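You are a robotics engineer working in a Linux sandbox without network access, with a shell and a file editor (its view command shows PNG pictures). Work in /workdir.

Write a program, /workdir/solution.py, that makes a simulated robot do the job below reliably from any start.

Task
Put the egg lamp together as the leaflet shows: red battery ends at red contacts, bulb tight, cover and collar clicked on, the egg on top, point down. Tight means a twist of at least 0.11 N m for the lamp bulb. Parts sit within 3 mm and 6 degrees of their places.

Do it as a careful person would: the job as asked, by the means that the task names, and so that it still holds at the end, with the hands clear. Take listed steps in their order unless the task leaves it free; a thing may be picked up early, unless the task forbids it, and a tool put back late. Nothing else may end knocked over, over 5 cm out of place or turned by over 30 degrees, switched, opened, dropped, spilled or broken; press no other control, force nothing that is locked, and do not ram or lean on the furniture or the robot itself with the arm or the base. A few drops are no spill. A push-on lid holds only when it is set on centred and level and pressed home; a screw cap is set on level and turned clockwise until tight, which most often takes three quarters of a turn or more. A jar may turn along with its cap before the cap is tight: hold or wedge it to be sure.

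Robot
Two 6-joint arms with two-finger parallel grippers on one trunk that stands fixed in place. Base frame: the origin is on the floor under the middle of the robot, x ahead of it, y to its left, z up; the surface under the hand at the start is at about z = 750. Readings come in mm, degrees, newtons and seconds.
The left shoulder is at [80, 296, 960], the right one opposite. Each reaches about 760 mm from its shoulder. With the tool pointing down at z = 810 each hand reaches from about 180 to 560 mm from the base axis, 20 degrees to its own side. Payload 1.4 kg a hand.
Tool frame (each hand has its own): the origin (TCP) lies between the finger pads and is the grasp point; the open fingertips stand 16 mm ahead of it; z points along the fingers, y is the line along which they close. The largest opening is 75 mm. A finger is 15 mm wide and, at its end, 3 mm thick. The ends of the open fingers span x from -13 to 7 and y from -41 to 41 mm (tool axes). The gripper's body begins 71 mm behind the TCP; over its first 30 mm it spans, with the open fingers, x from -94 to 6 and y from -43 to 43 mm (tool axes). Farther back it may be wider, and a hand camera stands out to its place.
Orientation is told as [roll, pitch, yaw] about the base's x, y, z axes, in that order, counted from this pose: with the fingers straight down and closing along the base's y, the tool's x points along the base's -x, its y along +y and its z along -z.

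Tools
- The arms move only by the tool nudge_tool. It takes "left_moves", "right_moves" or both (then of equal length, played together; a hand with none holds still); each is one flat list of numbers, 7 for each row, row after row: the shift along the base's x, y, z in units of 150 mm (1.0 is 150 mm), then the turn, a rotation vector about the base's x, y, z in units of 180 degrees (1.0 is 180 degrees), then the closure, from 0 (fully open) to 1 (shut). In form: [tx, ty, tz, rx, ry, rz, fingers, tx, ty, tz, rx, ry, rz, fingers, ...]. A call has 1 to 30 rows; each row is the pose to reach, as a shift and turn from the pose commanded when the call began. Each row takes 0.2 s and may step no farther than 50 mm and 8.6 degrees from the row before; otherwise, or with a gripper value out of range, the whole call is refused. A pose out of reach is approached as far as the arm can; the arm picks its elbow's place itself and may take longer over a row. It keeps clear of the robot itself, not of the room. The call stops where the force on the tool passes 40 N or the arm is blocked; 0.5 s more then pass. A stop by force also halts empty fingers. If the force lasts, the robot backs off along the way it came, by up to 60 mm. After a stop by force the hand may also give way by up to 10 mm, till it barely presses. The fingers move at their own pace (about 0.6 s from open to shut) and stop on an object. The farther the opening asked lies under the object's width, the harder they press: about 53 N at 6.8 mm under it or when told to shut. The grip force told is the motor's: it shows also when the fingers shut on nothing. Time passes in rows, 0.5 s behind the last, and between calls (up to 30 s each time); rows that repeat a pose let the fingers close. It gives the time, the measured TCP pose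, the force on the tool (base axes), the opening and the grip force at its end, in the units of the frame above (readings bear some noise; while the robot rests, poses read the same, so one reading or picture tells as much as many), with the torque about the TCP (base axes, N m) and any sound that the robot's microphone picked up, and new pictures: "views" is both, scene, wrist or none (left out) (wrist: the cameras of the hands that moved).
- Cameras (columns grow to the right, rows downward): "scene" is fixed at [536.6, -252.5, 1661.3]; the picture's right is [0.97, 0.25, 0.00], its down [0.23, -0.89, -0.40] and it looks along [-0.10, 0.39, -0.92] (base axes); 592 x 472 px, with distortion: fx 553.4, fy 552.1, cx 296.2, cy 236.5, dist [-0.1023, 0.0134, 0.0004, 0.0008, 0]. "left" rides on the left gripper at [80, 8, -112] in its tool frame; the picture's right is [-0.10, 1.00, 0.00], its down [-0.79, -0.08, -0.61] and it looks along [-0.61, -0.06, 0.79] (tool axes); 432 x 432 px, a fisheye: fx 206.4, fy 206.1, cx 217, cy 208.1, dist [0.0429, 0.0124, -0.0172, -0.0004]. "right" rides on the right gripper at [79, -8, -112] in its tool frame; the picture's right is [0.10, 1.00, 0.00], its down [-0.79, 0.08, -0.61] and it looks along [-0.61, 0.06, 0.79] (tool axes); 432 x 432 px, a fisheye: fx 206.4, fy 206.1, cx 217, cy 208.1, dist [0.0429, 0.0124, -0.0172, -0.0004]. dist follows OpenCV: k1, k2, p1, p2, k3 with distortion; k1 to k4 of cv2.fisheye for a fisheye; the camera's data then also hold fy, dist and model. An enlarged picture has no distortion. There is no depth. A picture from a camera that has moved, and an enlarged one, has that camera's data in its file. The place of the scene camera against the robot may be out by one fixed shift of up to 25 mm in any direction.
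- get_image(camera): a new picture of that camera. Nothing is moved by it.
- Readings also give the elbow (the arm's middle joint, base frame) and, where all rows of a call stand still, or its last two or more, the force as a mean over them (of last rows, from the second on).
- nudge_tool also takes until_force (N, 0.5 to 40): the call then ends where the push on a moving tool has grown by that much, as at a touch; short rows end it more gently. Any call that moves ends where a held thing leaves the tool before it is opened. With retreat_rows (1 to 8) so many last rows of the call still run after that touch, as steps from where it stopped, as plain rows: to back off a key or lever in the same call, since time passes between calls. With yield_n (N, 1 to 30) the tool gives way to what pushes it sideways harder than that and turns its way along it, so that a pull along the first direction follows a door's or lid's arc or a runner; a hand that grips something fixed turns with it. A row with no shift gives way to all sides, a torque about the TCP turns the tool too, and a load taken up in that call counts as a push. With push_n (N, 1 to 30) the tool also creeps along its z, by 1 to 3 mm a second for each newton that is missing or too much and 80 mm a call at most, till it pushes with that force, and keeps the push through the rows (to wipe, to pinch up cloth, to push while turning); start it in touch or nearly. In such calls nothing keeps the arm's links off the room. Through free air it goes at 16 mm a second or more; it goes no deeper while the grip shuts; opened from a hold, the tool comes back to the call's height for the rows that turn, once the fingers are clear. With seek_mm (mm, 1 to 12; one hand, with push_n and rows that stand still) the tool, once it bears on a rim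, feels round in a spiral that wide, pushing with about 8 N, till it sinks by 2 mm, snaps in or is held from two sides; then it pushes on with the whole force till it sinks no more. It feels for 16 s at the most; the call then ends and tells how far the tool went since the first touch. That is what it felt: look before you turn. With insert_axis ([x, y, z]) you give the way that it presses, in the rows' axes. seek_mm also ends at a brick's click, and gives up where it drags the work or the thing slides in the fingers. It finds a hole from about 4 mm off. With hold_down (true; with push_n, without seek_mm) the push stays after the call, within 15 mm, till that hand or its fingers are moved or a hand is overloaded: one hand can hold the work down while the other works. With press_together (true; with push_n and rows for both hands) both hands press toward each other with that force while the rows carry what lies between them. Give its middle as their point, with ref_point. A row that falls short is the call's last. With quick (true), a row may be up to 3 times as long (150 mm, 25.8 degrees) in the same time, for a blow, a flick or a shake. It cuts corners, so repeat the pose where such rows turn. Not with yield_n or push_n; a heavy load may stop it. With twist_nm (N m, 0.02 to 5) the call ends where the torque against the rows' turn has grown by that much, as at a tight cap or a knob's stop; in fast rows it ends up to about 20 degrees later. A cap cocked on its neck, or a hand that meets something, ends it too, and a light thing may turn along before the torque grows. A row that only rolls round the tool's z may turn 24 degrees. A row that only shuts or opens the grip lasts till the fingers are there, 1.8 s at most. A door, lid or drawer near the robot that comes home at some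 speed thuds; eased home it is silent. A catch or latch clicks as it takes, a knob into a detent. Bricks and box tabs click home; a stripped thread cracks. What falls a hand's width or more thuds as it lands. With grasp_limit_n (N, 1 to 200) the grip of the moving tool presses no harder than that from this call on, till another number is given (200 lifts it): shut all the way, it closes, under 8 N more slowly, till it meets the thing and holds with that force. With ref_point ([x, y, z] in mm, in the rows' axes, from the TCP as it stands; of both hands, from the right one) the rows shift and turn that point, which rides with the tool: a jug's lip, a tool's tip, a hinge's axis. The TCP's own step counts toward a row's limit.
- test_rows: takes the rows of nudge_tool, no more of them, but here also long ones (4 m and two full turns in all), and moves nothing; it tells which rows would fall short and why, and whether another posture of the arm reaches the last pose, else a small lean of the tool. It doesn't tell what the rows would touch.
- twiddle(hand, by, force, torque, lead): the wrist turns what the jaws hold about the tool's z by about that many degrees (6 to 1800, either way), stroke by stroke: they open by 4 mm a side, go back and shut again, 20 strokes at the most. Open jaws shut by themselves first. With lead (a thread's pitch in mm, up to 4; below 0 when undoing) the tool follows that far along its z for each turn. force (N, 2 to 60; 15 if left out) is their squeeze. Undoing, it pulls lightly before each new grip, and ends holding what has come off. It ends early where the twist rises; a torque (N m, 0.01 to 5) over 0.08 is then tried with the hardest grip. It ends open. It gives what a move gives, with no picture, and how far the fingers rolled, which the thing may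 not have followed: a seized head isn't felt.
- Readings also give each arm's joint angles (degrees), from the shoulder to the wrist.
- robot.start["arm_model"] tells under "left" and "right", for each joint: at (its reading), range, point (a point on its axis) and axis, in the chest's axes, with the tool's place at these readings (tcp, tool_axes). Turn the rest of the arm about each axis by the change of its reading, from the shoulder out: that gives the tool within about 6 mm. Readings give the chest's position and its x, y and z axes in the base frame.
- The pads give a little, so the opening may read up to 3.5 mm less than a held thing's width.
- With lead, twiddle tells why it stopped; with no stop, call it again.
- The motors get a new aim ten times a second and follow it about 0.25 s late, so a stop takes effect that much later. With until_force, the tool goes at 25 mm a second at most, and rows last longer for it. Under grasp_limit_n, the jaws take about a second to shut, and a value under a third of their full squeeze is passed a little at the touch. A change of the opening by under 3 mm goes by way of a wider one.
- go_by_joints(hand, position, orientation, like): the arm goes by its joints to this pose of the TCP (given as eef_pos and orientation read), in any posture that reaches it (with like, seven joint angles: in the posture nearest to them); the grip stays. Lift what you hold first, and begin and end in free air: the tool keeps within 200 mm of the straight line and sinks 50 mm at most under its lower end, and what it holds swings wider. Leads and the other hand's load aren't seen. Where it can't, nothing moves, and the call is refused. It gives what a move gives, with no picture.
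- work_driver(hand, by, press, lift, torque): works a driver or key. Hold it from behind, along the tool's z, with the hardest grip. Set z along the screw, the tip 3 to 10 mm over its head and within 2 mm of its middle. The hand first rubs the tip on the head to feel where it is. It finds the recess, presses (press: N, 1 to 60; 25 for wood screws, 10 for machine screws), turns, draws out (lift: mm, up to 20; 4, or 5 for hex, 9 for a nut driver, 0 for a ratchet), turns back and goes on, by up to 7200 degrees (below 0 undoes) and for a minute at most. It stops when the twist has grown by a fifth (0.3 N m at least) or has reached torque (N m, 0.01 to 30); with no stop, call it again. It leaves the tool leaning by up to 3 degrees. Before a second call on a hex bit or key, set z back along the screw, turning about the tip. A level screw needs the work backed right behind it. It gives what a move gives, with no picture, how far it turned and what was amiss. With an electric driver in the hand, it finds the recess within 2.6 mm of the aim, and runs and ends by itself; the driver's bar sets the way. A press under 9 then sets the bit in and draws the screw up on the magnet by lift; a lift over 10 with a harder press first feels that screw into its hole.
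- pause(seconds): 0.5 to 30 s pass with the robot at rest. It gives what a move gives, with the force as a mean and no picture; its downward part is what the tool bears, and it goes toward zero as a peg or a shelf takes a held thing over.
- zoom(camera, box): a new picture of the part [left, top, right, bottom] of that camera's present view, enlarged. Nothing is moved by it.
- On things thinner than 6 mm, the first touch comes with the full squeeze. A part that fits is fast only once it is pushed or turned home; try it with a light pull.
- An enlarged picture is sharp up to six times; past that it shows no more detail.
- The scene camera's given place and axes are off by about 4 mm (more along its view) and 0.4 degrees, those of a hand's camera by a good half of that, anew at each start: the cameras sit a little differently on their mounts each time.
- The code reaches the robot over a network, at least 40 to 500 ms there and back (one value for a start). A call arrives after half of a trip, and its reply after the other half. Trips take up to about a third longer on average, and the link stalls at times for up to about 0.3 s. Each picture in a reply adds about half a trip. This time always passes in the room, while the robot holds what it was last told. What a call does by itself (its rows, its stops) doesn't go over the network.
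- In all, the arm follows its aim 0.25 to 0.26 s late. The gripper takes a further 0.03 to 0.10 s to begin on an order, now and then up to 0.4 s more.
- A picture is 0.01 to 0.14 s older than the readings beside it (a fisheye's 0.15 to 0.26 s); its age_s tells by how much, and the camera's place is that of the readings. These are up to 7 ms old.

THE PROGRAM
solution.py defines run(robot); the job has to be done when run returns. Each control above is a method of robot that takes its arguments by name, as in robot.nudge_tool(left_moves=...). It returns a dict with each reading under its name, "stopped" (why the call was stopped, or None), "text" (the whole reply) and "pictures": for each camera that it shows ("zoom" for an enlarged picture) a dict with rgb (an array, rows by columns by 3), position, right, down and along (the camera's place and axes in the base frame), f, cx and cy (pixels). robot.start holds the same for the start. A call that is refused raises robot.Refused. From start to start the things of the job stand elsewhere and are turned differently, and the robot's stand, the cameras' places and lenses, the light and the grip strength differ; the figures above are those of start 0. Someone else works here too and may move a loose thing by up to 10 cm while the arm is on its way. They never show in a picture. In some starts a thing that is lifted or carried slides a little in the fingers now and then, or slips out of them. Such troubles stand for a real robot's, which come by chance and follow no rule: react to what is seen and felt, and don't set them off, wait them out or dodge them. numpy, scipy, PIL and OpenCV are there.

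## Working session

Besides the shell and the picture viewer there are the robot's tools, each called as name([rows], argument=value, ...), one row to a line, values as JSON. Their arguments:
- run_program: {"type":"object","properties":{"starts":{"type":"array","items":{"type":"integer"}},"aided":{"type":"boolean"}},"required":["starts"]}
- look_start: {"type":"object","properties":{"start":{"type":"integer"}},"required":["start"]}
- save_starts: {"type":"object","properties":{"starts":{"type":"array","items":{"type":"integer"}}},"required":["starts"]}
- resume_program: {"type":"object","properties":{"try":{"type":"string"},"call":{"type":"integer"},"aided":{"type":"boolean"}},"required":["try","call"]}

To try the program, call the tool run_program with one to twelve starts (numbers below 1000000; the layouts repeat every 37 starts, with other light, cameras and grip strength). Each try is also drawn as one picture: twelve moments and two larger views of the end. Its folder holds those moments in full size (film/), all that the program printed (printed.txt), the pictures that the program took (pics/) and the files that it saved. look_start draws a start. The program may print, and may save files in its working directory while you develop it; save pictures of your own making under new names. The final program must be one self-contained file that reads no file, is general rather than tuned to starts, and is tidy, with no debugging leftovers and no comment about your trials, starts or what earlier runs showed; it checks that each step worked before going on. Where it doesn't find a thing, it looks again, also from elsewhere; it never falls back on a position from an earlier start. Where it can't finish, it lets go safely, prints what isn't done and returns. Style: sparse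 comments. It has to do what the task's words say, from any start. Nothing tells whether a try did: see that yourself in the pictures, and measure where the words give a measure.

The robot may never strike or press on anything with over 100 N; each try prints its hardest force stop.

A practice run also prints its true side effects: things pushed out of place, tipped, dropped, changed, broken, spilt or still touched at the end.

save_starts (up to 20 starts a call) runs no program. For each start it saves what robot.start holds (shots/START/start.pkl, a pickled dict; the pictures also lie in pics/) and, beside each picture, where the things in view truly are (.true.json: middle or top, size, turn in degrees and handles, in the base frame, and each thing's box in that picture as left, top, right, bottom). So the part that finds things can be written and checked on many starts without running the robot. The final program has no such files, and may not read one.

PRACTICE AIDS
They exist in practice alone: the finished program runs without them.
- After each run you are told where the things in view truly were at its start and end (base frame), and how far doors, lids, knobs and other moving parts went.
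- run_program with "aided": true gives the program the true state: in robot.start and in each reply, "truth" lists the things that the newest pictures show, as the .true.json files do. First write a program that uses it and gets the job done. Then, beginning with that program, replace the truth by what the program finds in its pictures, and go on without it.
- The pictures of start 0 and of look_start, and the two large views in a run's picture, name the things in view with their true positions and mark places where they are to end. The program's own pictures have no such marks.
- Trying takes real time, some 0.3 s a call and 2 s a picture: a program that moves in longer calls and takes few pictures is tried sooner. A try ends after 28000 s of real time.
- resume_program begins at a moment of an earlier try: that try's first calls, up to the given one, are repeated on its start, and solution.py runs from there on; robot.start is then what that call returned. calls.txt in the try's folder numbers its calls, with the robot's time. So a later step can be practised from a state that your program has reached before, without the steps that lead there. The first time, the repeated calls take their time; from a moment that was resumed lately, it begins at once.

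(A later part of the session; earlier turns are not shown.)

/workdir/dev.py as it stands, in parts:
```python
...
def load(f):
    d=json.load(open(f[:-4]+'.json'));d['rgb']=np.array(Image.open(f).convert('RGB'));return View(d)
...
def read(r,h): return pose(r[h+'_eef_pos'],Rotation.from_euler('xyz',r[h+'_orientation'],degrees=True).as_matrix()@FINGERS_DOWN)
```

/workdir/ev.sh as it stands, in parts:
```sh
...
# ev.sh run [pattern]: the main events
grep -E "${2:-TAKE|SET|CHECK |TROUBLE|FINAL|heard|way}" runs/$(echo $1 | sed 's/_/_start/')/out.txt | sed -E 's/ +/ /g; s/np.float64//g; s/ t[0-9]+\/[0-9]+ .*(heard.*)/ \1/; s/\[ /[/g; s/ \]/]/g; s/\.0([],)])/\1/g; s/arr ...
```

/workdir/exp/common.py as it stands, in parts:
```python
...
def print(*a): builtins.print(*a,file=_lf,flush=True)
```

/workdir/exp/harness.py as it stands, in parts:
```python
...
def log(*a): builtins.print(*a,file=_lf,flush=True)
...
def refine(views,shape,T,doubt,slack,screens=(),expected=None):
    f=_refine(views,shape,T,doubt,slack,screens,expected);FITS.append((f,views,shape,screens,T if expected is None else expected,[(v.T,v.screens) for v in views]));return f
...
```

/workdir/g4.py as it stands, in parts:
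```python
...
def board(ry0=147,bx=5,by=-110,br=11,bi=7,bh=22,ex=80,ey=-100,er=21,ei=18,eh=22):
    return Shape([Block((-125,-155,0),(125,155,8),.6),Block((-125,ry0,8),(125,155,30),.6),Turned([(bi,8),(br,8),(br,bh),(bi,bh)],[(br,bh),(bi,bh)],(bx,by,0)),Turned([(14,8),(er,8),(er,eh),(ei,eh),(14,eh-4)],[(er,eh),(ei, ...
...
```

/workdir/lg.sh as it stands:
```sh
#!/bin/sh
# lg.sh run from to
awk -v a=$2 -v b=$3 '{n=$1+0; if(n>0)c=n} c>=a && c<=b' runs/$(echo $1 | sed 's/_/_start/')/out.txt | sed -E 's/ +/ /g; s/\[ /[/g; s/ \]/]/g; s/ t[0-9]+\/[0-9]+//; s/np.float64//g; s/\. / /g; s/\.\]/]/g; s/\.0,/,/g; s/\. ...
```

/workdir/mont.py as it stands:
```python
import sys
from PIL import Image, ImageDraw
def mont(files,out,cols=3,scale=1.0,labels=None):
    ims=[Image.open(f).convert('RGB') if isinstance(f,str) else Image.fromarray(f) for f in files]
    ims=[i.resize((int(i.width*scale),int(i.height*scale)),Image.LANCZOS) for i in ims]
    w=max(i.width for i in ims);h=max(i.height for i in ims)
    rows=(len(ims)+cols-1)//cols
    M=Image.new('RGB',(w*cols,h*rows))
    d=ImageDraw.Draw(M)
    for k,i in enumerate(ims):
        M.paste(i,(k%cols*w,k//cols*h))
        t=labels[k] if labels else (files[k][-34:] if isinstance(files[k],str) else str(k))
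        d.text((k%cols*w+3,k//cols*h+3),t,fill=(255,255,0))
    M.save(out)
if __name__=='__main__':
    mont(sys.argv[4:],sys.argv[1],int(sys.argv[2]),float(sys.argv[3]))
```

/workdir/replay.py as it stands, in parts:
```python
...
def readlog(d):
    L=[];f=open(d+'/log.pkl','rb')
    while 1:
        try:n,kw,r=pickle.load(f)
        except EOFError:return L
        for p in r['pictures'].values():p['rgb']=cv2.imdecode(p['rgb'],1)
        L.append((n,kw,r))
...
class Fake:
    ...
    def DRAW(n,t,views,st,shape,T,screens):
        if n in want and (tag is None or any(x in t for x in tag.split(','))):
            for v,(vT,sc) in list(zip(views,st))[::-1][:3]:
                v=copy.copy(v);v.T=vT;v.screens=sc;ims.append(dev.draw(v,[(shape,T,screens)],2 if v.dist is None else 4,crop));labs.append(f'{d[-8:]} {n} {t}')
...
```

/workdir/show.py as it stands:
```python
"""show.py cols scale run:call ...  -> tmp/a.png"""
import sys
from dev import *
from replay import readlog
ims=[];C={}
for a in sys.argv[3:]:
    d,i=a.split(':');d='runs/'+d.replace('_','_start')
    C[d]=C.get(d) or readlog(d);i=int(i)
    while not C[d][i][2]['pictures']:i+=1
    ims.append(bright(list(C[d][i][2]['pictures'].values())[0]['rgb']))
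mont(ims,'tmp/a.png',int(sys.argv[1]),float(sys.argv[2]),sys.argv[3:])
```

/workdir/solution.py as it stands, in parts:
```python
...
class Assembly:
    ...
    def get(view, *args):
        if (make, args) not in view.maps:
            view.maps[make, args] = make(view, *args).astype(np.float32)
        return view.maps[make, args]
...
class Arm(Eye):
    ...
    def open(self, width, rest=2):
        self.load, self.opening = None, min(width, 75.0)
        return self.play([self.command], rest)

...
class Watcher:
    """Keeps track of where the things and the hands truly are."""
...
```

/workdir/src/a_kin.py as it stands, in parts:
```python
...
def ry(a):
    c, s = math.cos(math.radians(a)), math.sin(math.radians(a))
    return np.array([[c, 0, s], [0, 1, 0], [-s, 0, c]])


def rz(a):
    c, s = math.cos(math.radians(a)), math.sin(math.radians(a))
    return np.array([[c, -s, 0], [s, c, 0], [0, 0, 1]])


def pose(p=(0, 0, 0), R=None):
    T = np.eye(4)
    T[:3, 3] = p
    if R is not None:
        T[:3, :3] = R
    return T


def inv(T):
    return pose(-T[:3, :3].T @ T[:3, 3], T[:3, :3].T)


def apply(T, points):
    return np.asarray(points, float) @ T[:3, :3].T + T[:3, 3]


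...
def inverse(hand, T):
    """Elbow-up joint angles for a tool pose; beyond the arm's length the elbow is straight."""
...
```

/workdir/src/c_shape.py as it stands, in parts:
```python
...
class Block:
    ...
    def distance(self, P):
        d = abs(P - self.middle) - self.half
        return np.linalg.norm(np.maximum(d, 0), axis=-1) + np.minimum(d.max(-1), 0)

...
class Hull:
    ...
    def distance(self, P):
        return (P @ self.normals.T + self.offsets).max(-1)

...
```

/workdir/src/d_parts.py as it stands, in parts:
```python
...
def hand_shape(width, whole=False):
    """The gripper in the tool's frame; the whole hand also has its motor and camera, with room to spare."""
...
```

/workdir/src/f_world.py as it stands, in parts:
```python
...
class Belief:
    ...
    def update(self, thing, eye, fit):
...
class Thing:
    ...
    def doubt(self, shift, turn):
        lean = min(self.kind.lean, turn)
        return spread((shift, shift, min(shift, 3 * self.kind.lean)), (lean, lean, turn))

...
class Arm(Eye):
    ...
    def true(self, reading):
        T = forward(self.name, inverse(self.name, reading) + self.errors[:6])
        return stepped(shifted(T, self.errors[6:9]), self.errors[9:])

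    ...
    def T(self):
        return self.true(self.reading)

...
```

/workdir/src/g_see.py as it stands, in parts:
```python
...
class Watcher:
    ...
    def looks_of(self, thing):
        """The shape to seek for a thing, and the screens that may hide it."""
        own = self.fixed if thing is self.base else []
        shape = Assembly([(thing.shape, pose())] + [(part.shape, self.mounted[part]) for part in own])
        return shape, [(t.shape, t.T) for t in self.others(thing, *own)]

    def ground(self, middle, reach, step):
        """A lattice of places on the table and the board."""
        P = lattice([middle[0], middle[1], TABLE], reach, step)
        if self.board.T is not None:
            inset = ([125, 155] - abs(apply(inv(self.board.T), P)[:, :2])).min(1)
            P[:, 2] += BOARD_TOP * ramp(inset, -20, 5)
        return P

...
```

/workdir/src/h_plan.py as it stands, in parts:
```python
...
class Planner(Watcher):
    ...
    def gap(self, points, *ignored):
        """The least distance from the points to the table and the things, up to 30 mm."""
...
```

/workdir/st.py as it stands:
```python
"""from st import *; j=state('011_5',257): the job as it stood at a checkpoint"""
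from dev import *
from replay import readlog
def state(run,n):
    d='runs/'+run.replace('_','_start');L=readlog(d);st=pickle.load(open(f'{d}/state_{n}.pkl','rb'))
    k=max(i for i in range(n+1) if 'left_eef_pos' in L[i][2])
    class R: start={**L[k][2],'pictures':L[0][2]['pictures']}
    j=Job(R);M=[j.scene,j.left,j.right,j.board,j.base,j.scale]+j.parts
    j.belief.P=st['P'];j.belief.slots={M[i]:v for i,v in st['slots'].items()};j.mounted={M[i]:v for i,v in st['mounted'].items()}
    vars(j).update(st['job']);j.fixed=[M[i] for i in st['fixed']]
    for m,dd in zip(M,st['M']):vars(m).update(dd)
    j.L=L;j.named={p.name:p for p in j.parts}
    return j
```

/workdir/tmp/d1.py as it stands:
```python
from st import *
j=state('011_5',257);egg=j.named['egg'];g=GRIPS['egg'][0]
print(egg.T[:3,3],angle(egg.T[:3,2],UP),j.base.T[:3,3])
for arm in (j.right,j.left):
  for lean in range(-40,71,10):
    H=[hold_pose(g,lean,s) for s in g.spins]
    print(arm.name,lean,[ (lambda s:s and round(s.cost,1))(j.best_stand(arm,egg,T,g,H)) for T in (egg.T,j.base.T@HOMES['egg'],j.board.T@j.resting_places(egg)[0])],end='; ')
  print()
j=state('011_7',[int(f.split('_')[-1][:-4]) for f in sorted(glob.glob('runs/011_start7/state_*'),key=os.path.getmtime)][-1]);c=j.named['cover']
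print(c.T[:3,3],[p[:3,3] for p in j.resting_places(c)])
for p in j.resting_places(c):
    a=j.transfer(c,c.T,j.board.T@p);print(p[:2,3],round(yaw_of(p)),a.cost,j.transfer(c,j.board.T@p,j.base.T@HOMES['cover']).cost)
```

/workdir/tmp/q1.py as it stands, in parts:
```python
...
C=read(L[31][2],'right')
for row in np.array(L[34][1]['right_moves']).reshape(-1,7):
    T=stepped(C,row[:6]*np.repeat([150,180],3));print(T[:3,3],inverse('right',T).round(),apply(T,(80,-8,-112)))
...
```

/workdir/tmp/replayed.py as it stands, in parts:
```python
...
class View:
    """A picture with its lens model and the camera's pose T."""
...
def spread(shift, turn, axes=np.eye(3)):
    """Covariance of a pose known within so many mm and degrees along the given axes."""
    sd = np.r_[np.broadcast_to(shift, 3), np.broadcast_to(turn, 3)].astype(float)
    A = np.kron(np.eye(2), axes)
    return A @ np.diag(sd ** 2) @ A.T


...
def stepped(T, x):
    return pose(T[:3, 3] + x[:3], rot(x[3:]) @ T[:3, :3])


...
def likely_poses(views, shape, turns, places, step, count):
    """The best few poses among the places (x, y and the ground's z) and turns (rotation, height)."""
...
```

```bash
cd /workdir; echo $PYTHONPATH; cat > py <<'E'
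#!/bin/sh
OMP_NUM_THREADS=1 PYTHONPATH=/workdir:$PYTHONPATH exec python3 "$@"
E
chmod +x py; ./py tmp/d1.py; ./lg.sh 011_12 78 104 200
```

```text
[758.92 144.92 776.9 ] 81.84468646950604 [ 529.86 -147.91  749.96]
right -40 [None, np.float64(3.5), np.float64(3.4)]; right -30 [None, np.float64(2.0), np.float64(1.9)]; right -20 [None, np.float64(1.5), np.float64(1.0)]; right -10 [None, np.float64(1.9), np.float64(0.7)]; right 0 [None, None, np.float64(1.2)]; right 10 [None, np.float64(1.2), np.float64(0.0)]; right 20 [None, np.float64(0.3), np.float64(0.3)]; right 30 [None, np.float64(1.2), np.float64(1.2)]; right 40 [None, np.float64(2.8), np.float64(2.8)]; right 50 [None, np.float64(5.0), np.float64(4.9)]; right 60 [None, np.float64(7.7), None]; right 70 [None, np.float64(11.1), None]; 
left -40 [None, None, np.float64(3.4)]; left -30 [None, None, np.float64(1.9)]; left -20 [None, None, np.float64(1.0)]; left -10 [None, None, np.float64(0.9)]; left 0 [None, None, np.float64(2.0)]; left 10 [None, None, np.float64(0.1)]; left 20 [None, None, np.float64(0.3)]; left 30 [None, None, np.float64(1.2)]; left 40 [None, np.float64(4.0), np.float64(2.8)]; left 50 [None, np.float64(5.0), np.float64(5.0)]; left 60 [None, np.float64(7.7), None]; left 70 [None, np.float64(11.1), None]; 
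[379.61 238.99 782.51] [array([-75.,  15.,  34.]), array([-75.,  15.,  34.]), array([-15.,  30.,  34.]), array([-45.,  30.,  34.]), array([-45.,  30.,  34.]), array([-45.,  30.,  34.])]
[-75.  15.] 0 0.18237360571836128 0.7274983405817099
[-75.  15.] 135 0.3177321986277577 0.8735418261046679
[-15.  30.] 90 0.3538876789628683 0.8141756355625598
[-45.  30.] 45 0.20602058203309837 0.7926978007300628
[-45.  30.] 90 0.35699489995181266 0.8181866249049052
[-45.  30.] 135 0.3433033767795085 0.889440985208671
78 r 24 at [537.1 -120.3 916.2] q [17 59 31 76 88 27] lag [-0.3 -0.2 -0.6 0.2 0.3 0.2] F [1.1, 0, 0.5] w 65.2 0.1 
80 r 14 at [519.6 -100.9 913.3] q [24 54 42 71 90 -25] lag [-0.9 -0.7 -1.6 0.1 0.3 -0.4] F [0.9, 1.3, 0.3] w 65.2 0.0 
 81 search base True [0.78] d[-1.2 1.1 -0.8 -0 0 -3.1] |err [1.3 -1.5 0.5] tilt 0.0 true [550, -127, 774] t0 y116.0
 way 21.1 (array([547.6, -123.2]), 117, 132)
CHECKPOINT base 81
 way 21.1 (array([547.6, -123.2]), 117, 132)
 81 TAKE battery right 26 cost 0.7 lean 80 tilt 10 44
82 r 20 at [355 106.8 816.3] q [54 62 47 70 80 -80] lag [-0.3 -1 1.8 -0 0 -0.2] F [-0.4, 1.2, 0.9] w 44.3 0.0 
 83 sight right battery True [0.71, 0.71, 0.71] d[-2.2 0.4 0.4 1.3 1.2 -0.7] |err [0 -1.7 0.9] tilt 91.4 true [356, 108, 774] t11 y-45.0
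84 r 8 at [351.6 110.5 787] q [54 63 51 64 78 -80] lag [1.8 -1 2.4 -0.1 -0.3 0.1] F [0.1, 0.4, 0.9] w 44.3 0.1 
 85 sight right battery True [0.76, 0.74, 0.74] d[-1.4 0.9 0.1 -0.4 -0.3 0.3] |err [-1.3 -0.9 0.9] tilt 91.0 true [356, 108, 774] t11 y-45.0
86 r 1 at [349.9 112.4 786.2] q [55 63 51 64 78 -79] lag [1.3 -0 1.5 0.3 -0.1 0] F [-1, -1.7, 0.2] w 44.3 0.1 
87 r 1 at [349.9 112.7 785.7] q [55 64 51 64 78 -79] lag [1.4 0.3 1 0.1 -0.2 0] F [0.1, 0.3, 0.7] w 25.0 31.5 {'grasp_limit_n': 30} 
88 r 6 at [347.9 111.9 811.3] q [55 62 48 69 79 -79] lag [-0.6 -0.4 -3.3 -0.1 -0.1 0.2] F [0.7, 0.6, -1.1] w 25.0 31.3 
 89 load True [0.69, 0.69, 0.69] d[-0.7 0.5 0.6 0.2 0.2 -0.7] in hand [-2 0.1 11.2] [56.4 0.7 -9.8] |err [-0.7 0 2.4] tilt 91.0 true [355, 106, 798] t12 y-45.0
91 r 30 at [544.8 -172.4 838.5] q [15 55 55 68 79 -101] lag [-0.9 -1.1 0.8 -0.2 0.4 -0.2] F [-2.1, 0.5, 0.1] w 25.0 31.6 
 92 load True [0.89] d[0.1 -0.1 0.1 -0.4 -0.2 0.4] in hand [-1.9 0 11.1] [56.4 0.3 -10.2] |err [1.2 -2.6 -1.5] tilt 89.5 true [549, -176, 829] t6 y-63.0
 92 sight right base True [0.85, 0.85, 0.85] d[-1 -1.9 -1 0 0.4 -0.1] |err [0.7 -3.2 0.5] tilt 0.0 true [550, -127, 774] t0 y116.0
93 r 3 at [544 -173.1 832.5] q [15 55 56 67 78 -101] lag [-1 -0.1 2.1 -0.3 0.1 0.1] F [0, -0.2, 0.1] w 25.0 31.2 
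 94 load True [0.88] d[-0 0.1 -0.1 0.1 0.1 0.1] in hand [-2 0.1 11.2] [56.4 0.2 -10.1] |err [0.7 -3.4 -0.5] tilt 89.8 true [549, -176, 822] t6 y-63.0
 94 sight right base True [0.82, 0.82, 0.82] d[0.1 -0.7 -0.2 0 0.2 -0.1] |err [0.9 -3.9 0.5] tilt 0.0 true [550, -127, 774] t0 y116.0
95 r 1 at [544.5 -174.4 830.7] q [14 56 56 66 78 -101] lag [-0.6 -0.7 2.1 -0.2 0.1 0.1] F [-0.3, -0.3, -0.4] w 25.0 32.0 
96 r 4 at [544.6 -173.3 820.1] q [15 56 58 64 78 -101] lag [-0.6 0.3 1.5 -0.2 0.1 0.2] F [-0.6, 0.5, -0.2] w 25.0 31.9 
97 r 6 at [543.8 -173.4 803.4] q [15 57 59 62 78 -101] lag [-1.3 0.3 1.8 -0.1 0.3 0.3] F [-1.6, -0.4, 1.2] w 25.0 31.6 
 97 SET battery at [-41.2 23.1 42.8] want [-42 22 43]
98 r 3 at [543.7 -173.3 803.5] q [15 57 60 61 78 -101] lag [-0.1 0.1 0.1 0 -0.1 -0] F [-2.4, -0.8, -1.3] w 25.0 31.6 
99 r 1 at [542.6 -173.7 802.5] q [15 57 60 61 78 -101] lag [-1.2 -0.3 -0.9 0 -0 -0] F [-2.1, 0, 0.1] w 43.6 0.0 
100 r 6 at [543.5 -178.5 830.2] q [14 55 57 66 78 -102] lag [-0.5 0.7 -2.2 -0 0 -0.3] F [1.7, -0.2, -0.1] w 43.6 0.0 
 101 sight right base True [0.84, 0.84, 0.84] d[0.2 0.1 0.8 -0 0.1 -0] |err [1.2 -3.8 0.5] tilt 0.0 true [550, -127, 774] t0 y116.0
 101 sight right battery True [0.84, 0.84, 0.84] d[2.4 -1.2 -0 0.1 0 -0.2] |err [0.6 -2.9 -0.2] tilt 90.1 true [550, -176, 793] t11 y-64.0
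 101 CHECK battery [-43.1 21.5 42.8] [-57.3 -0.1 -0.1] TRUE [([-44, 21.5, 43], 11, -180.0)]
CHECKPOINT battery 101
 way 24.3 (array([557.5, -123.3]), 117, 132)
 101 TAKE battery right 26 cost 2.5 lean 70 tilt 22 44
102 r 23 at [397 137.9 814.5] q [50 64 44 61 71 -84] lag [-0.6 -1.7 -0.7 -0.3 0 -0.2] F [1.4, 1.5, -0.2] w 43.6 0.1 
 103 sight right battery True [0.82, 0.82, 0.82] d[-0.6 1.5 1 0.7 0.6 0.3] |err [1.7 -0.6 1.6] tilt 90.5 true [398, 150, 774] t11 y-45.0
104 r 9 at [393.7 151.9 785.8] q [51 69 42 58 70 -83] lag [0.6 -0.9 1.2 -0.1 -0 0.3] F [1.7, 1.5, 0.2] w 43.6 0.0 
```

```bash
cd /workdir && for s in 0 2 3 5 7 12 14 18; do echo == $s $(grep -E " (search|edge) " runs/011_start$s/out.txt | sed -E 's/ +/ /g; s/\[ /[/g; s/ \]/]/g; s/ d\[[^]]*\]//; s/ tilt.*//; s/ search//; s/ True//; s/\|err //; s/^ 24//; s/([0-9]\.[0-9])[0-9]{3,}/\1/g' | tr '\n' ';'); done; ./py show.py 3 0.9 011_12:101 011_12:103 011_2:140
```

```text
== 0 3 base [0.77] [0.3 2. 0.5]; edge [0.9] -44.7 171.7; scale [0.92] [2. 2.2 -0.]; collar [0.82] [0.2 -0.1 0.7]; battery [0.76] [0.9 -1. 0.2]; battery [0.77] [1.1 -0.6 -0.]; lens [0.76] [0.1 -0.7 1.1]; cover [0.78] [-0.6 -0.7 1.4]; chimney [0.75] [0.3 -0.3 -0.7]; egg [0.77] [1.1 -0.2 0.8]; bulb [0.82] [1.3 -1. 1.4];
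== 2 3 base [0.7] [1.2 2.9 0.5]; edge [0.85] -45.3 232.0; scale [0.9] [-1. 1.7 0.]; collar [0.82] [-0. 0.4 0.4]; battery [0.8] [0.4 -0.5 0.]; battery [0.76] [0.1 -0.2 0.5]; lens [0.75] [0.3 0.1 1.]; cover [0.79] [0.3 -0.5 1.3]; chimney [0.74] [-0.4 -1.3 -0.4]; egg [0.75] [0.2 0.3 0.4]; bulb [0.82] [0.7 -0. 1.3]; 146 bulb [0.48, 0.44, 0.4] [-135. -0.3 -49.3]; 155 bulb False [0.4, 0.38, 0.35] [-135. -0.3 -49.3]; 157 bulb False [0.41, 0.4, 0.37] [-135. -0.3 -49.3]; 159 bulb [0.68, 0.55, 0.51] [-78.2 414.5 -35.3];
== 3 3 base [0.8] [0.2 2.8 0.5]; edge [0.79] -45.6 272.2; scale [0.93] [1.4 2.4 0.]; collar [0.82] [0.2 0.4 0.8]; battery [0.74] [0.3 -0.3 0.1]; battery [0.74] [0.5 -1.1 0.2]; lens [0.73] [0.3 -0.2 1.2]; cover [0.75] [0.3 -0.3 1.1]; chimney [0.67, 0.53, 0.49] [-0.3 -0.4 -1.1]; egg [0.66, 0.62, 0.61] [331.5 288.4 18.7]; bulb [0.64, 0.43, 0.41] [0.7 -1.1 1.4];
== 5 3 base [0.79] [0.6 1.8 0.5]; edge [0.92] -45.2 262.2; scale [0.93] ; collar [0.8] [0.2 -0. 0.3]; battery [0.71] [0.5 0.1 -0.2]; battery [0.71] [1. -0.2 -0.1]; lens [0.73] [0.5 -0.3 0.7]; cover [0.74] [0.7 0.3 1.1]; chimney [0.76] [0.9 0.2 -1.3]; egg [0.66, 0.63, 0.63] [329.6 214.7 -4.1]; bulb [0.8] [0.3 0.1 1.2];
== 7 3 base [0.78] [0.3 2.4 0.5]; edge [0.83] -44.7 180.2; scale [0.92] [-0.8 2.7 0.]; collar [0.77] [-0.1 0.3 0.2]; battery [0.78] [-0. -0.9 -0.3]; battery [0.74] [-0. -1. -0.]; lens [0.73] [0.8 0.1 0.5]; cover [0.71] [-1.3 -1. 1.5]; chimney [0.74] [-0.2 0.2 -1.6]; egg [0.83] [0.9 -0.6 0.8]; bulb [0.78] [0.8 -1.1 1.]; 52 base [0.68, 0.46, 0.31] [1.3 -1.3 0.5];
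== 12 3 base [0.74] [-0.2 0.9 0.5]; edge [0.92] -44.6 327.4; scale [0.94] ; collar [0.86] [-0.2 -0.2 0.9]; battery [0.78] [0.1 -1.1 0.4]; battery [0.75] [0.4 -0.9 0.7]; lens [0.73] [0.4 -1.2 1.3]; cover [0.81] [-0.1 -1.2 2.]; chimney [0.74] [-0.5 -1. -1.]; egg [0.75] [-0.3 0.3 0.3]; bulb [0.77] [-0.1 -0.5 1.7]; 81 base [0.78] [1.3 -1.5 0.5]; 169 bulb [0.8, 0.65, 0.4] [1.9 -2.5 1.1];
== 14 3 base [0.71] [-1.2 0.6 0.5]; edge [0.9] -44.9 239.3; scale [0.92] [-0.5 0.4 -0.]; collar [0.79] [0.6 -0.2 0.7]; battery [0.74] [0.9 -0.1 0.5]; battery [0.75] [0.2 -1. 0.7]; lens [0.71] [0.8 -0.1 1.5]; cover [0.79] [0.5 -0.9 1.8]; chimney [0.72] [-0.3 -0.5 -1.1]; egg [0.79, 0.63, 0.63] [-0.4 1.1 1.4]; bulb [0.66, 0.45, 0.44] [0.7 -0.1 1.2];
== 18 3 base [0.76] [1.1 0.3 0.5]; edge [0.82] -44.9 205.4; scale [0.95] [0.2 0.1 0.]; collar [0.82] [0.5 0.4 0.4]; battery [0.77] [0.3 -0.4 0.2]; battery [0.79] [0.8 -0.2 -0.2]; lens [0.76] [-0.4 -0.3 0.9]; cover [0.8] [0.6 -0.7 1.3]; chimney [0.73] [-0.7 0.4 -1.7]; egg [0.76, 0.63, 0.58] [-0.6 0.7 0.6]; bulb [0.83] [0.2 0.4 0.8]; 151 bulb [0.76, 0.61, 0.47] [3.7 0.5 1.4]; 294 egg [0.81, 0.59, 0.4] [3.1 1.7 1.];
```

View /workdir/tmp/a.png

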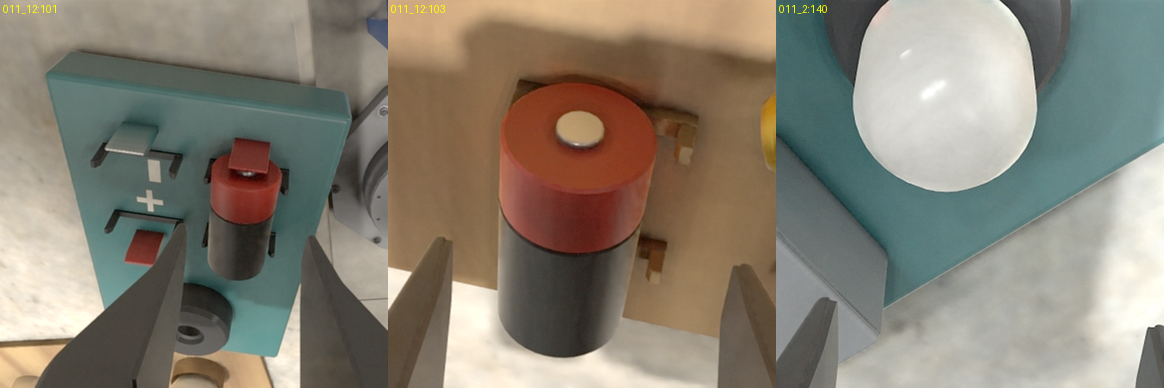

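```bash
cd /workdir && cat > tmp/d2.py <<'E'
from st import *
j=state('011_12',101);a=j.right;rows=np.array(j.L[102][1]['right_moves']).reshape(-1,7);b=j.named['bulb']
print(b.T[:3,3])
for r in rows:
    R=stepped(a.command,r[:6]*np.repeat([150,180],3));T=a.true(R);S=apply(T,hand_shape(44,True).skin)
    print(T[:3,3].round(),inverse('right',R).round(),round(j.gap(S)),round(b.shape.distance(apply(inv(b.T),S)).min()))
print(j.L[102][2]['clock']-j.L[100][2]['clock'])
E
./py tmp/d2.py; ./py replay.py runs/011_start5 own 24 egg; ls runs/011_start12/film
```

```text
[432.11  73.01 785.68]
[ 544. -179.  839.] [  14.   55.   56.   68.   78. -102.] 23 210
[ 544. -179.  853.] [  14.   55.   53.   71.   78. -102.] 30 218
[ 544. -179.  867.] [  14.   54.   51.   74.   78. -102.] 30 226
[ 544. -179.  874.] [  14.   54.   49.   75.   78. -102.] 30 230
[ 544. -179.  874.] [  14.   54.   49.   75.   78. -102.] 30 230
[ 543. -168.  874.] [  15.   54.   49.   75.   78. -102.] 30 222
[ 540. -145.  874.] [  17.   55.   47.   75.   77. -100.] 30 207
[ 535. -111.  874.] [ 21.  56.  45.  75.  77. -98.] 30 186
[526. -77. 874.] [ 25.  58.  43.  76.  76. -97.] 30 163
[515. -43. 874.] [ 28.  59.  40.  76.  75. -95.] 30 132
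[502. -10. 874.] [ 32.  60.  38.  76.  74. -93.] 30 100
[486.  23. 874.] [ 35.  61.  36.  76.  73. -91.] 30 71
[467.  54. 874.] [ 39.  62.  34.  76.  73. -89.] 30 52
[446.  84. 874.] [ 42.  64.  31.  76.  72. -88.] 30 42
[423. 113. 874.] [ 46.  65.  29.  76.  71. -86.] 30 51
[406. 131. 874.] [ 48.  66.  28.  76.  71. -85.] 30 65
[398. 140. 874.] [ 50.  66.  27.  76.  70. -84.] 30 74
[398. 140. 874.] [ 50.  66.  27.  76.  70. -84.] 30 74
[398. 141. 864.] [ 50.  66.  30.  74.  70. -84.] 30 69
[399. 141. 845.] [ 50.  65.  35.  69.  70. -84.] 30 62
[398. 141. 825.] [ 50.  65.  40.  64.  70. -84.] 26 56
[398. 140. 815.] [ 50.  65.  43.  62.  70. -84.] 20 52
[398. 140. 815.] [ 50.  65.  43.  62.  70. -84.] 20 52
[398. 140. 815.] [ 50.  65.  43.  62.  70. -84.] 20 52
[398. 140. 815.] [ 50.  65.  43.  62.  70. -84.] 20 52
[398. 140. 815.] [ 50.  65.  43.  62.  70. -84.] 20 52
17.600000000000023
stopped (25, 'nudge_tool')
00_0s.png
01_21s.png
02_45s.png
03_74s.png
04_112s.png
05_142s.png
06_169s.png
07_217s.png
08_260s.png
09_332s.png
10_394s.png
11_499s.png
```

```bash
cd /workdir && ./py show.py 4 0.75 011_5:3 011_5:20 011_5:22 011_5:24 011_3:3 011_3:20 011_3:22 011_3:24
```

```text
(no output)
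```

View /workdir/tmp/a.png

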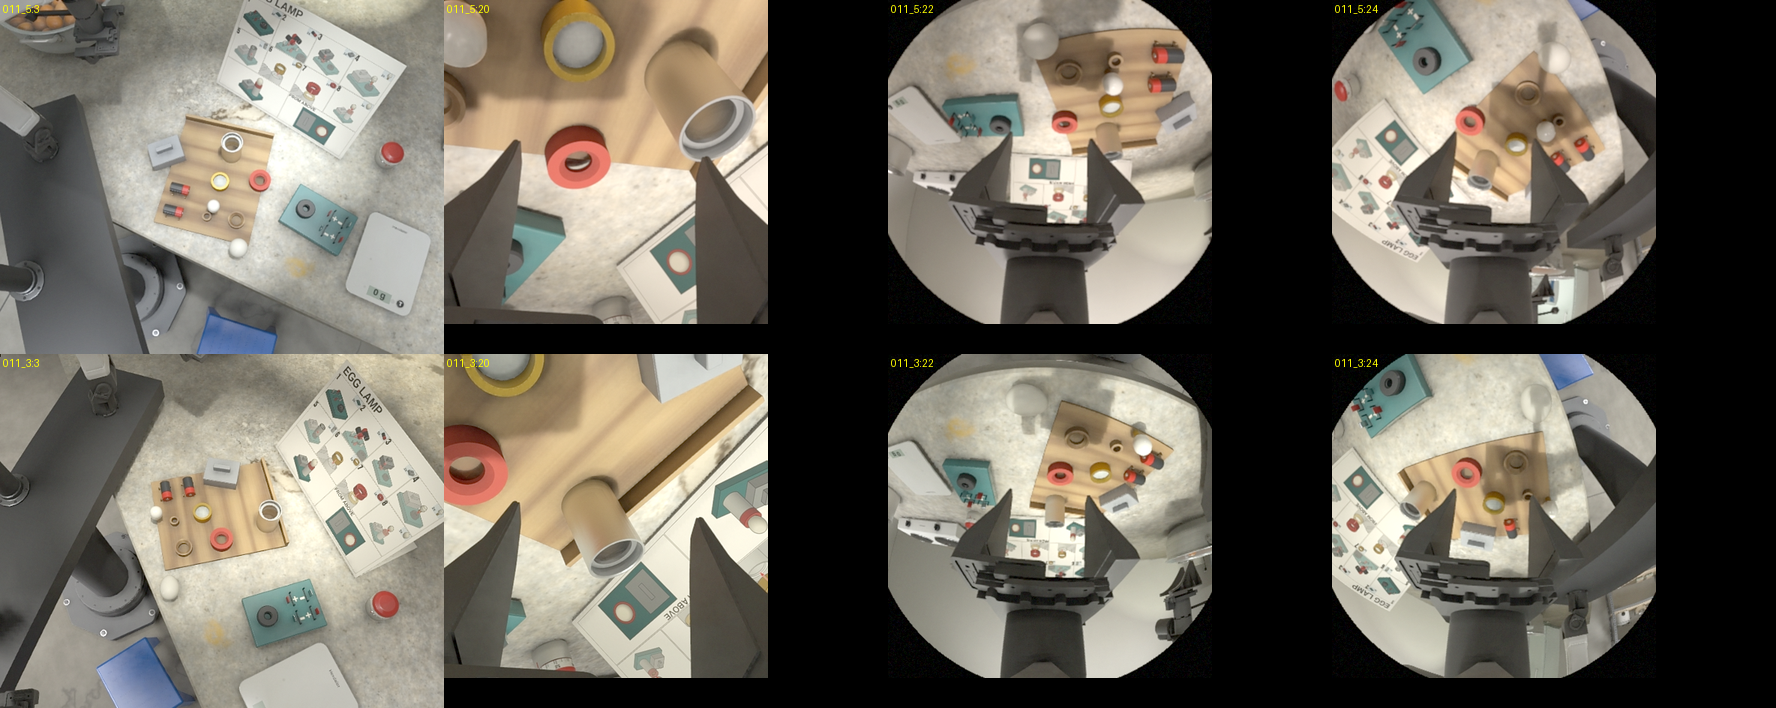

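```bash
cd /workdir && cat > tmp/d2.py <<'E'
from st import *
j=state('011_12',81)
print([(i,[t['tilt'] for t in r.get('truth') or [] if t['name'].endswith('bulb')]) for i,(n,kw,r) in enumerate(j.L[:104]) if r['pictures'] and i>40])
a=j.right;b=j.named['bulb']
for n in (82,):
  rows=np.array(j.L[n][1]['right_moves']).reshape(-1,7)
  for r in rows[:20]:
    R=stepped(a.command,r[:6]*np.repeat([150,180],3));T=a.true(R);S=apply(T,hand_shape(65,True).skin)
    print(T[:3,3].round(),inverse('right',R).round()[2],round(j.gap(S)),round(b.shape.distance(apply(inv(b.T),S)).min()),end='; ')
E
./py tmp/d2.py
cat > tmp/d3.py <<'E'
from replay import *
import numpy as np
for s in sys.argv[1:]:
    d='runs/011_start'+s
    src=open(d+'/solution.py').read()+'''
_s=Watcher.search
def s2(self,thing,views,middle,reach):
    if thing.name=='egg':
        for v in views:v.maps={}
        pickle.dump(([dict(vars(v),screens=[(75,T) for _,T in v.screens]) for v in views],{i:t.T for i,t in enumerate([self.board,self.base,self.scale]+self.parts)},RB.truth),open('tmp/egg%s.pkl','wb'));raise Exception
    return _s(self,thing,views,middle,reach)
Watcher.search=s2
'''%s
    G=dict(OUT='tmp/out.txt',DRAW=lambda *a:0);exec(compile(src,'x','exec'),G);G['run'](Fake(readlog(d),30))
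E
(./py tmp/d3.py 3 0 2 7 & ./py tmp/d3.py 5 12 14 18; wait) >/dev/null 2>&1; ls tmp/egg*
```

```text
[(44, [0]), (46, [0]), (53, [0]), (55, [0]), (57, [0]), (63, [0]), (65, [0]), (67, [0]), (74, [0]), (79, [0]), (81, [0]), (83, [0]), (85, [0]), (89, [0]), (92, [0]), (94, [0]), (101, [0]), (103, [90])]
[ 521. -100.  915.] 41.0 30 174; [518. -94. 913.] 41.0 30 167; [511. -81. 908.] 41.0 30 153; [501. -62. 901.] 42.0 30 133; [491. -43. 894.] 42.0 30 113; [479. -25. 886.] 42.0 30 94; [467.  -7. 879.] 43.0 30 78; [454.  11. 872.] 43.0 30 64; [439.  29. 865.] 43.0 30 54; [425.  46. 858.] 44.0 30 39; [409.  62. 850.] 44.0 24 24; [392.  78. 843.] 44.0 23 23; [374.  93. 836.] 45.0 30 41; [362. 103. 831.] 45.0 30 57; [355. 108. 829.] 45.0 30 65; [355. 108. 829.] 45.0 30 65; [355. 108. 824.] 46.0 27 63; [355. 108. 819.] 46.0 24 61; [355. 108. 815.] 47.0 20 60; [355. 108. 815.] 47.0 20 60; tmp/egg0.pkl
tmp/egg12.pkl
tmp/egg14.pkl
tmp/egg18.pkl
tmp/egg2.pkl
tmp/egg3.pkl
tmp/egg5.pkl
tmp/egg7.pkl
```

```bash
cd /workdir && cat > tmp/eg.py <<'E'
from st import *
def eggcase(s):
    j=state('011_%s'%s,24);V,Ts,truth=pickle.load(open(f'tmp/egg{s}.pkl','rb'));views=[]
    for d in V:
        v=View.__new__(View);vars(v).update(d);v.screens=[(hand_shape(w),T) for w,T in v.screens];views.append(v)
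    for i,t in enumerate([j.board,j.base,j.scale]+j.parts):t.T=Ts[i]
    b=[t for t in j.L[3][2]['truth'] if t['name'].endswith('board')][0];A=j.board.T@inv(pose(b['centre'][:2]+[750],rz(b['yaw'])))
    e=[t for t in j.L[3][2]['truth'] if t['name'].endswith('duck egg')][0]
    return j,views,A@pose(e['centre'],rz(e['yaw'])@ry(e['tilt'])),e
if __name__=='__main__':
  ims=[]
  for s in sys.argv[1:]:
    j,views,T,e=eggcase(s);egg=j.named['egg'];kind=egg.kind;print(s,T[:3,3],e)
    places=j.ground(j.board.T[:3,3],380,5);shape,screens=j.looks_of(egg)
    for rest in kind.rests:
        for G in likely_poses(views,shape,rest,places,5,5):
            f=refine(views,shape,G,egg.doubt(10,10)+spread(3,.3),5,screens)
            print('  ',G[:3,3].round(),f.T[:3,3].round(),f.T[:3,2],round(f.score,2))
  
E
./py tmp/eg.py 3 5 18
```

```text
3 [382.6  -55.26 772.  ] {'name': 'white duck egg', 'centre': [387.0, -72.0, 772.0], 'size': [45.0, 45.0, 62.0], 'yaw': 67.0, 'tilt': 76, 'foot_top_z': [738.0, 807.0]}
   [623. -50. 781.] [622. -49. 774.] [-0.  0.  1.] 0.8
   [728. 235. 781.] [718. 229. 791.] [0.05 0.14 0.99] 0.66
   [763. 195. 781.] [759. 191. 776.] [-0.04 -0.07  1.  ] 0.54
   [383. -55. 781.] [385. -57. 771.] [-0.01  0.04  1.  ] 0.55
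   [718. 225. 781.] [717. 228. 791.] [0.09 0.1  0.99] 0.62
   [383. -55. 772.] [384. -54. 772.] [ 0.17 -0.87  0.46] 0.57
   [388. -60. 772.] [385. -60. 775.] [-0.35  0.92  0.17] 0.61
   [393. 150. 780.] [392. 147. 773.] [-0.28  0.91  0.3 ] 0.42
   [388. 155. 780.] [389. 156. 771.] [ 0.38 -0.8   0.46] 0.44
   [388. 150. 780.] [387. 150. 768.] [0.77 0.44 0.45] 0.41Traceback (most recent call last):
  File "/workdir/tmp/eg.py", line 13, in <module>
    j,views,T,e=eggcase(s);egg=j.named['egg'];kind=egg.kind;print(s,T[:3,3],e)
                ~~~~~~~^^^
  File "/workdir/tmp/eg.py", line 7, in eggcase
    b=[t for t in j.L[3][2]['truth'] if t['name'].endswith('board')][0];A=j.board.T@inv(pose(b['centre'][:2]+[750],rz(b['yaw'])))
      ~~~~~~~~~~~~~~~~~~~~~~~~~~~~~~~~~~~~~~~~~~~~~~~~~~~~~~~~~~~~~~^^^
IndexError: list index out of range
```

```bash
cd /workdir && ./lg.sh 011_7 39 45 190;./lg.sh 011_7 56 62 190; ./lg.sh 011_12 42 74 190 | grep -v way; cat > tmp/d4.py <<'E'
import glob,pickle,numpy as np
for d in sorted(glob.glob('runs/0*_start*/log.pkl')):
    if d<'runs/006':continue
    f=open(d,'rb');L=[]
    while 1:
        try:L.append(pickle.load(f))
        except EOFError:break
    out=[]
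    for h in('left','right'):
        for i,(n,kw,r) in enumerate(L):
            if n=='nudge_tool' and h+'_moves' in kw and r[h+'_joint angles'][3]<34:
                out.append(f"{i}{h[0]}:{r[h+'_joint angles'][3]:.0f}")
    print(d[5:-8],*out)
E
python3 tmp/d4.py
```

```text
 39 sight right base True [0.9] d[-0.5 0.9 -0.5 -0 -0 0.1] |err [-0.5 0.5 0.5] tilt 0.0 true [504, -153, 774] t0 y-144.0
40 r 1 at [474 -190.4 799.3] q [18 40 91 35 93 2] lag [0 -0.2 1.4 -0.1 -0 -0.3] F [-2.3, 0.2, 1.9] w 46.0 49.6 {'grasp_limit_n': 200} 
41 r 20 at [463.9 -151.9 797.6] q [22 41 90 46 103 92] lag [-0.5 0.6 -0.2 -0.3 0.2 3.4] F [-0.3, -0.8, 0.2] w 45.6 49.5 
42 r 3 at [464.6 -151.8 797.8] q [22 41 90 46 102 92] lag [0.7 0.1 0.3 0.2 -0.2 0.2] F [2, 2.4, 1.6] w 45.6 49.1 
43 r 1 at [464.2 -152.2 797.4] q [22 41 90 46 102 92] lag [0.3 -0.3 -0.2 0.2 -0.2 0.1] F [0.8, 0.6, 0.6] w 64.7 0.0 
44 r 5 at [462.1 -148.6 819.1] q [22 39 88 50 102 92] lag [-0.4 -0.9 -3.1 0.1 0.3 0.2] F [0.1, -0.3, -1.6] w 64.7 0.0 
 45 sight right base False [0.32, 0.32, 0.32] d[5 7.5 -0.8 0 -0.1 11.5] |err [-11.3 -17.4 0.5] tilt 0.0 true [498, -158, 774] t0 y157.0
 45 TROUBLE the base is not where it was
 56 sight right base True [0.81, 0.81, 0.81] d[-0.7 -0.2 -1.2 -0.1 0.1 -0] |err [-1.1 1.4 0.5] tilt 0.0 true [498, -158, 774] t0 y157.0
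57 r 1 at [462.1 -153.5 799.3] q [24 41 90 36 92 -3] lag [-0.6 -1 0.4 -0.1 0.3 -0] F [-2.7, -2, 2.3] w 46.1 49.7 {'grasp_limit_n': 200} 
58 r 20 at [477.5 -151.4 798.8] q [23 41 90 33 97 21] lag [14.8 3.7 2.1 -0 -3.5 4.7] F [4.1, 2.2, 1.5] w 46.1 50.0 
59 r 3 at [479.6 -150.7 798.9] q [23 41 90 32 97 20] lag [2.1 0.7 0.3 0 -0.4 0.3] F [-1.9, -0.1, 0.3] w 46.1 49.9 
60 r 1 at [478.4 -151.9 797.9] q [23 41 90 32 97 20] lag [0.9 -0.5 -0.8 0 -0.2 0.1] F [1.2, 0.3, 0.5] w 65.0 0.0 
61 r 5 at [471.8 -152.4 820.5] q [23 38 90 36 97 21] lag [0.2 -0.7 -2.6 -0.1 0 0.2] F [-0.1, -0.5, -0.3] w 65.0 0.1 
 62 sight right base True [0.8, 0.8, 0.8] d[2.5 6.6 -0.1 -0 0.1 10.3] |err [-0.2 0.1 0.5] tilt 0.0 true [510, -164, 774] t0 y142.0
 way 5.0 (array([490.4, -188.6]), 142, 127)
 way 5.0 (array([490.4, -188.6]), 142, 127)
 62 TAKE base right 47 cost 0.0 lean 10 tilt 10 65
42 r 9 at [459.6 3.7 840] q [36 51 62 49 89 1] lag [0.5 -0.2 -2 -0 0 0] F [1.5, 1, 0.5] w 63.5 0.1 
 42 TAKE base right 14 cost 2.9 lean 40 tilt 40 32
43 r 17 at [613.6 -33.3 822.7] q [23 62 52 27 83 -7] lag [-0.1 0.1 0.2 -0.1 -0 -0.2] F [0.1, 0.1, 0.4] w 32.9 0.0 
 44 sight right base True [0.82, 0.82, 0.82] d[1.2 0.8 -0.6 0.2 -0.1 0.4] |err [1.8 -0.9 0.5] tilt 0.0 true [708, -8, 774] t0 y34.0
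45 r 7 at [628.8 -25.1 806.1] q [23 70 41 30 82 -8] lag [1.5 -0.3 1.9 -0.2 -0.4 -0.2] F [-3.2, -0.8, 0.8] w 32.9 0.0 
 46 sight right base True [0.79, 0.79, 0.77] d[-1 1.3 -0.2 0.1 -0.1 0.1] |err [0.9 0.3 0.5] tilt 0.0 true [708, -8, 774] t0 y34.0
47 r 1 at [627.1 -24.4 804.7] q [24 70 41 30 83 -8] lag [0.7 -0.5 0.6 -0.3 -0.1 -0.2] F [0.5, 0.9, -0.9] w 32.9 0.0 
48 r 1 at [627.1 -25 804.4] q [23 70 42 30 82 -8] lag [0.7 -1.1 0.3 -0.1 0.1 -0.1] F [2.4, 1.2, 0.7] w 13.8 53.2 {'grasp_limit_n': 200} 
49 r 11 at [561.8 -54.9 805.9] q [23 49 84 6 82 -7] lag [8 3.7 1.7 0.8 -2 0.1] F [4.5, 2.1, -0.6] w 13.8 52.1 
50 r 3 at [561.9 -55.6 805.2] q [23 49 84 6 82 -7] lag [0.1 -0.7 -0.7 -0.1 0.1 0] F [0.3, 0.1, 0.6] w 13.8 52.8 
51 r 1 at [561.8 -55.3 805.5] q [23 49 84 6 82 -7] lag [0 -0.4 -0.4 -0.1 0.1 0] F [-0.4, 0.1, -0.8] w 31.8 0.1 
52 r 5 at [550.6 -64.2 822.8] q [23 44 89 6 82 -7] lag [2.1 -0.2 -0.9 -0 0 -0.3] F [1.4, 1.2, -0.5] w 31.8 0.0 
 53 sight right base True [0.83, 0.83, 0.83] d[0.8 -1.5 -0.1 -0.1 -0 -0.8] |err [3.4 -1.8 0.5] tilt 0.0 true [643, -38, 774] t0 y34.0
 53 TAKE base right 14 cost 1.3 lean 25 tilt 25 21
54 r 11 at [555.8 -58.1 828.4] q [25 59 53 44 90 2] lag [-0.2 -0.7 1.6 0.1 0 0.2] F [0.1, -0.5, 0.5] w 21.0 0.0 
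 55 sight right base True [0.87, 0.87, 0.87] d[-2.4 1.1 -1.1 -0 -0 0.3] |err [1.2 -0.6 0.5] tilt 0.0 true [643, -38, 774] t0 y34.0
56 r 7 at [563.7 -53.1 805.8] q [25 63 49 43 90 2] lag [0.6 -0.6 0.8 0.1 0 0.1] F [-1.6, -1.4, -0.1] w 21.0 0.0 
 57 sight right base True [0.86, 0.86, 0.86] d[-0.4 0.6 0.1 0 -0.1 0.1] |err [0.8 -0.1 0.5] tilt 0.0 true [643, -38, 774] t0 y34.0
58 r 1 at [563.1 -52.1 805.6] q [25 63 49 43 89 2] lag [0.1 0.4 0.8 0.3 0.1 0.1] F [0.6, 0.7, 2.2] w 13.9 53.1 {'grasp_limit_n': 200} 
59 r 13 at [520.9 -100.7 806.7] q [22 45 85 23 88 -1] lag [12.5 9 1.5 1.9 -3 0.4] F [4.9, 2.6, 0.6] w 13.9 52.4 
60 r 3 at [520.7 -100.1 806.6] q [22 45 85 23 88 -1] lag [-0.2 0.6 -0.1 0.2 0.1 -0] F [2.3, 1.1, 0.6] w 13.9 53.1 
61 r 1 at [520.8 -101 806.5] q [22 45 85 23 88 -1] lag [-0.1 -0.3 -0.2 0 -0 -0.1] F [-0.1, -0.9, 0.1] w 20.9 0.0 
62 r 5 at [511.4 -105.9 827.2] q [22 41 87 24 88 -1] lag [0.8 -0.3 -0.6 0 -0.1 -0.1] F [2, 1.1, -0.8] w 20.9 0.1 
 63 sight right base True [0.81, 0.81, 0.81] d[-5.3 8.8 -0.1 -0 -0 8.5] |err [3 -2.6 0.5] tilt 0.0 true [596, -73, 774] t0 y43.0
 63 TAKE base right 47 cost 2.3 lean 35 tilt 35 65
64 r 12 at [599.1 -43.8 825.4] q [25 62 49 35 96 11] lag [0.1 -0.1 1.6 0.2 0.2 0.4] F [-1.2, -0.7, 1.1] w 64.6 0.0 
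 65 sight right base True [0.76, 0.76, 0.41] d[-1.2 2.3 -0.8 -0 -0.1 0.2] |err [1.9 -0.6 0.5] tilt 0.0 true [596, -73, 774] t0 y43.0
66 r 8 at [616.6 -36.2 799.6] q [25 71 38 37 96 12] lag [0.9 1.3 2.1 0.4 -0.2 -0.1] F [-3.5, -1.4, -0.1] w 64.6 0.1 
 67 sight right base True [0.68, 0.68, 0.68] d[0.9 -2.6 0 -0.1 -0.3 -0.2] |err [2.7 -2.9 0.5] tilt 0.0 true [596, -73, 774] t0 y43.0
68 r 1 at [618 -37.7 799.7] q [25 72 38 37 96 12] lag [1.5 2.2 2.2 0.5 -0.1 -0.1] F [-2, -1.4, 0.2] w 64.6 0.1 
69 r 1 at [618.1 -38.5 800.3] q [25 71 38 37 97 11] lag [1.6 1.4 2.8 0.1 -0.3 -0.2] F [0.7, 0.8, 1.2] w 46.9 52.4 {'grasp_limit_n': 200} 
70 r 22 at [524.2 -86.9 799.6] q [16 62 54 61 52 -83] lag [3.3 11.4 2.1 2.6 -0.1 -0.8] F [1.4, 4.2, -1.4] w 45.2 52.7 
71 r 3 at [524.8 -84.9 800.3] q [16 62 53 61 52 -83] lag [0.6 2 0.7 0.4 -0.1 -0] F [5.5, 1.5, 1.8] w 45.2 53.0 
72 r 1 at [524.4 -84.2 800.3] q [16 62 53 61 52 -83] lag [0.2 2.7 0.7 0.4 -0 0] F [-0.5, 0.1, -0.3] w 65.2 0.0 
73 r 7 at [527.7 -105.6 822.4] q [14 61 51 66 52 -86] lag [-0.2 0.2 -2.2 -0 0 -0.2] F [1.6, 0.6, -0.6] w 65.2 0.1 
 74 sight right base False [0.39, 0.37, 0.26] d[-6.4 -9 -1.6 0.3 0.5 -12.4] |err [8.6 9.4 0.5] tilt 0.0 true [550, -127, 774] t0 y116.0
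 74 TROUBLE the base is not where it wasTraceback (most recent call last):
  File "/workdir/tmp/d4.py", line 10, in <module>
    for i,(n,kw,r) in enumerate(L):
          ^^^^^^^^
ValueError: too many values to unpack (expected 3)
```

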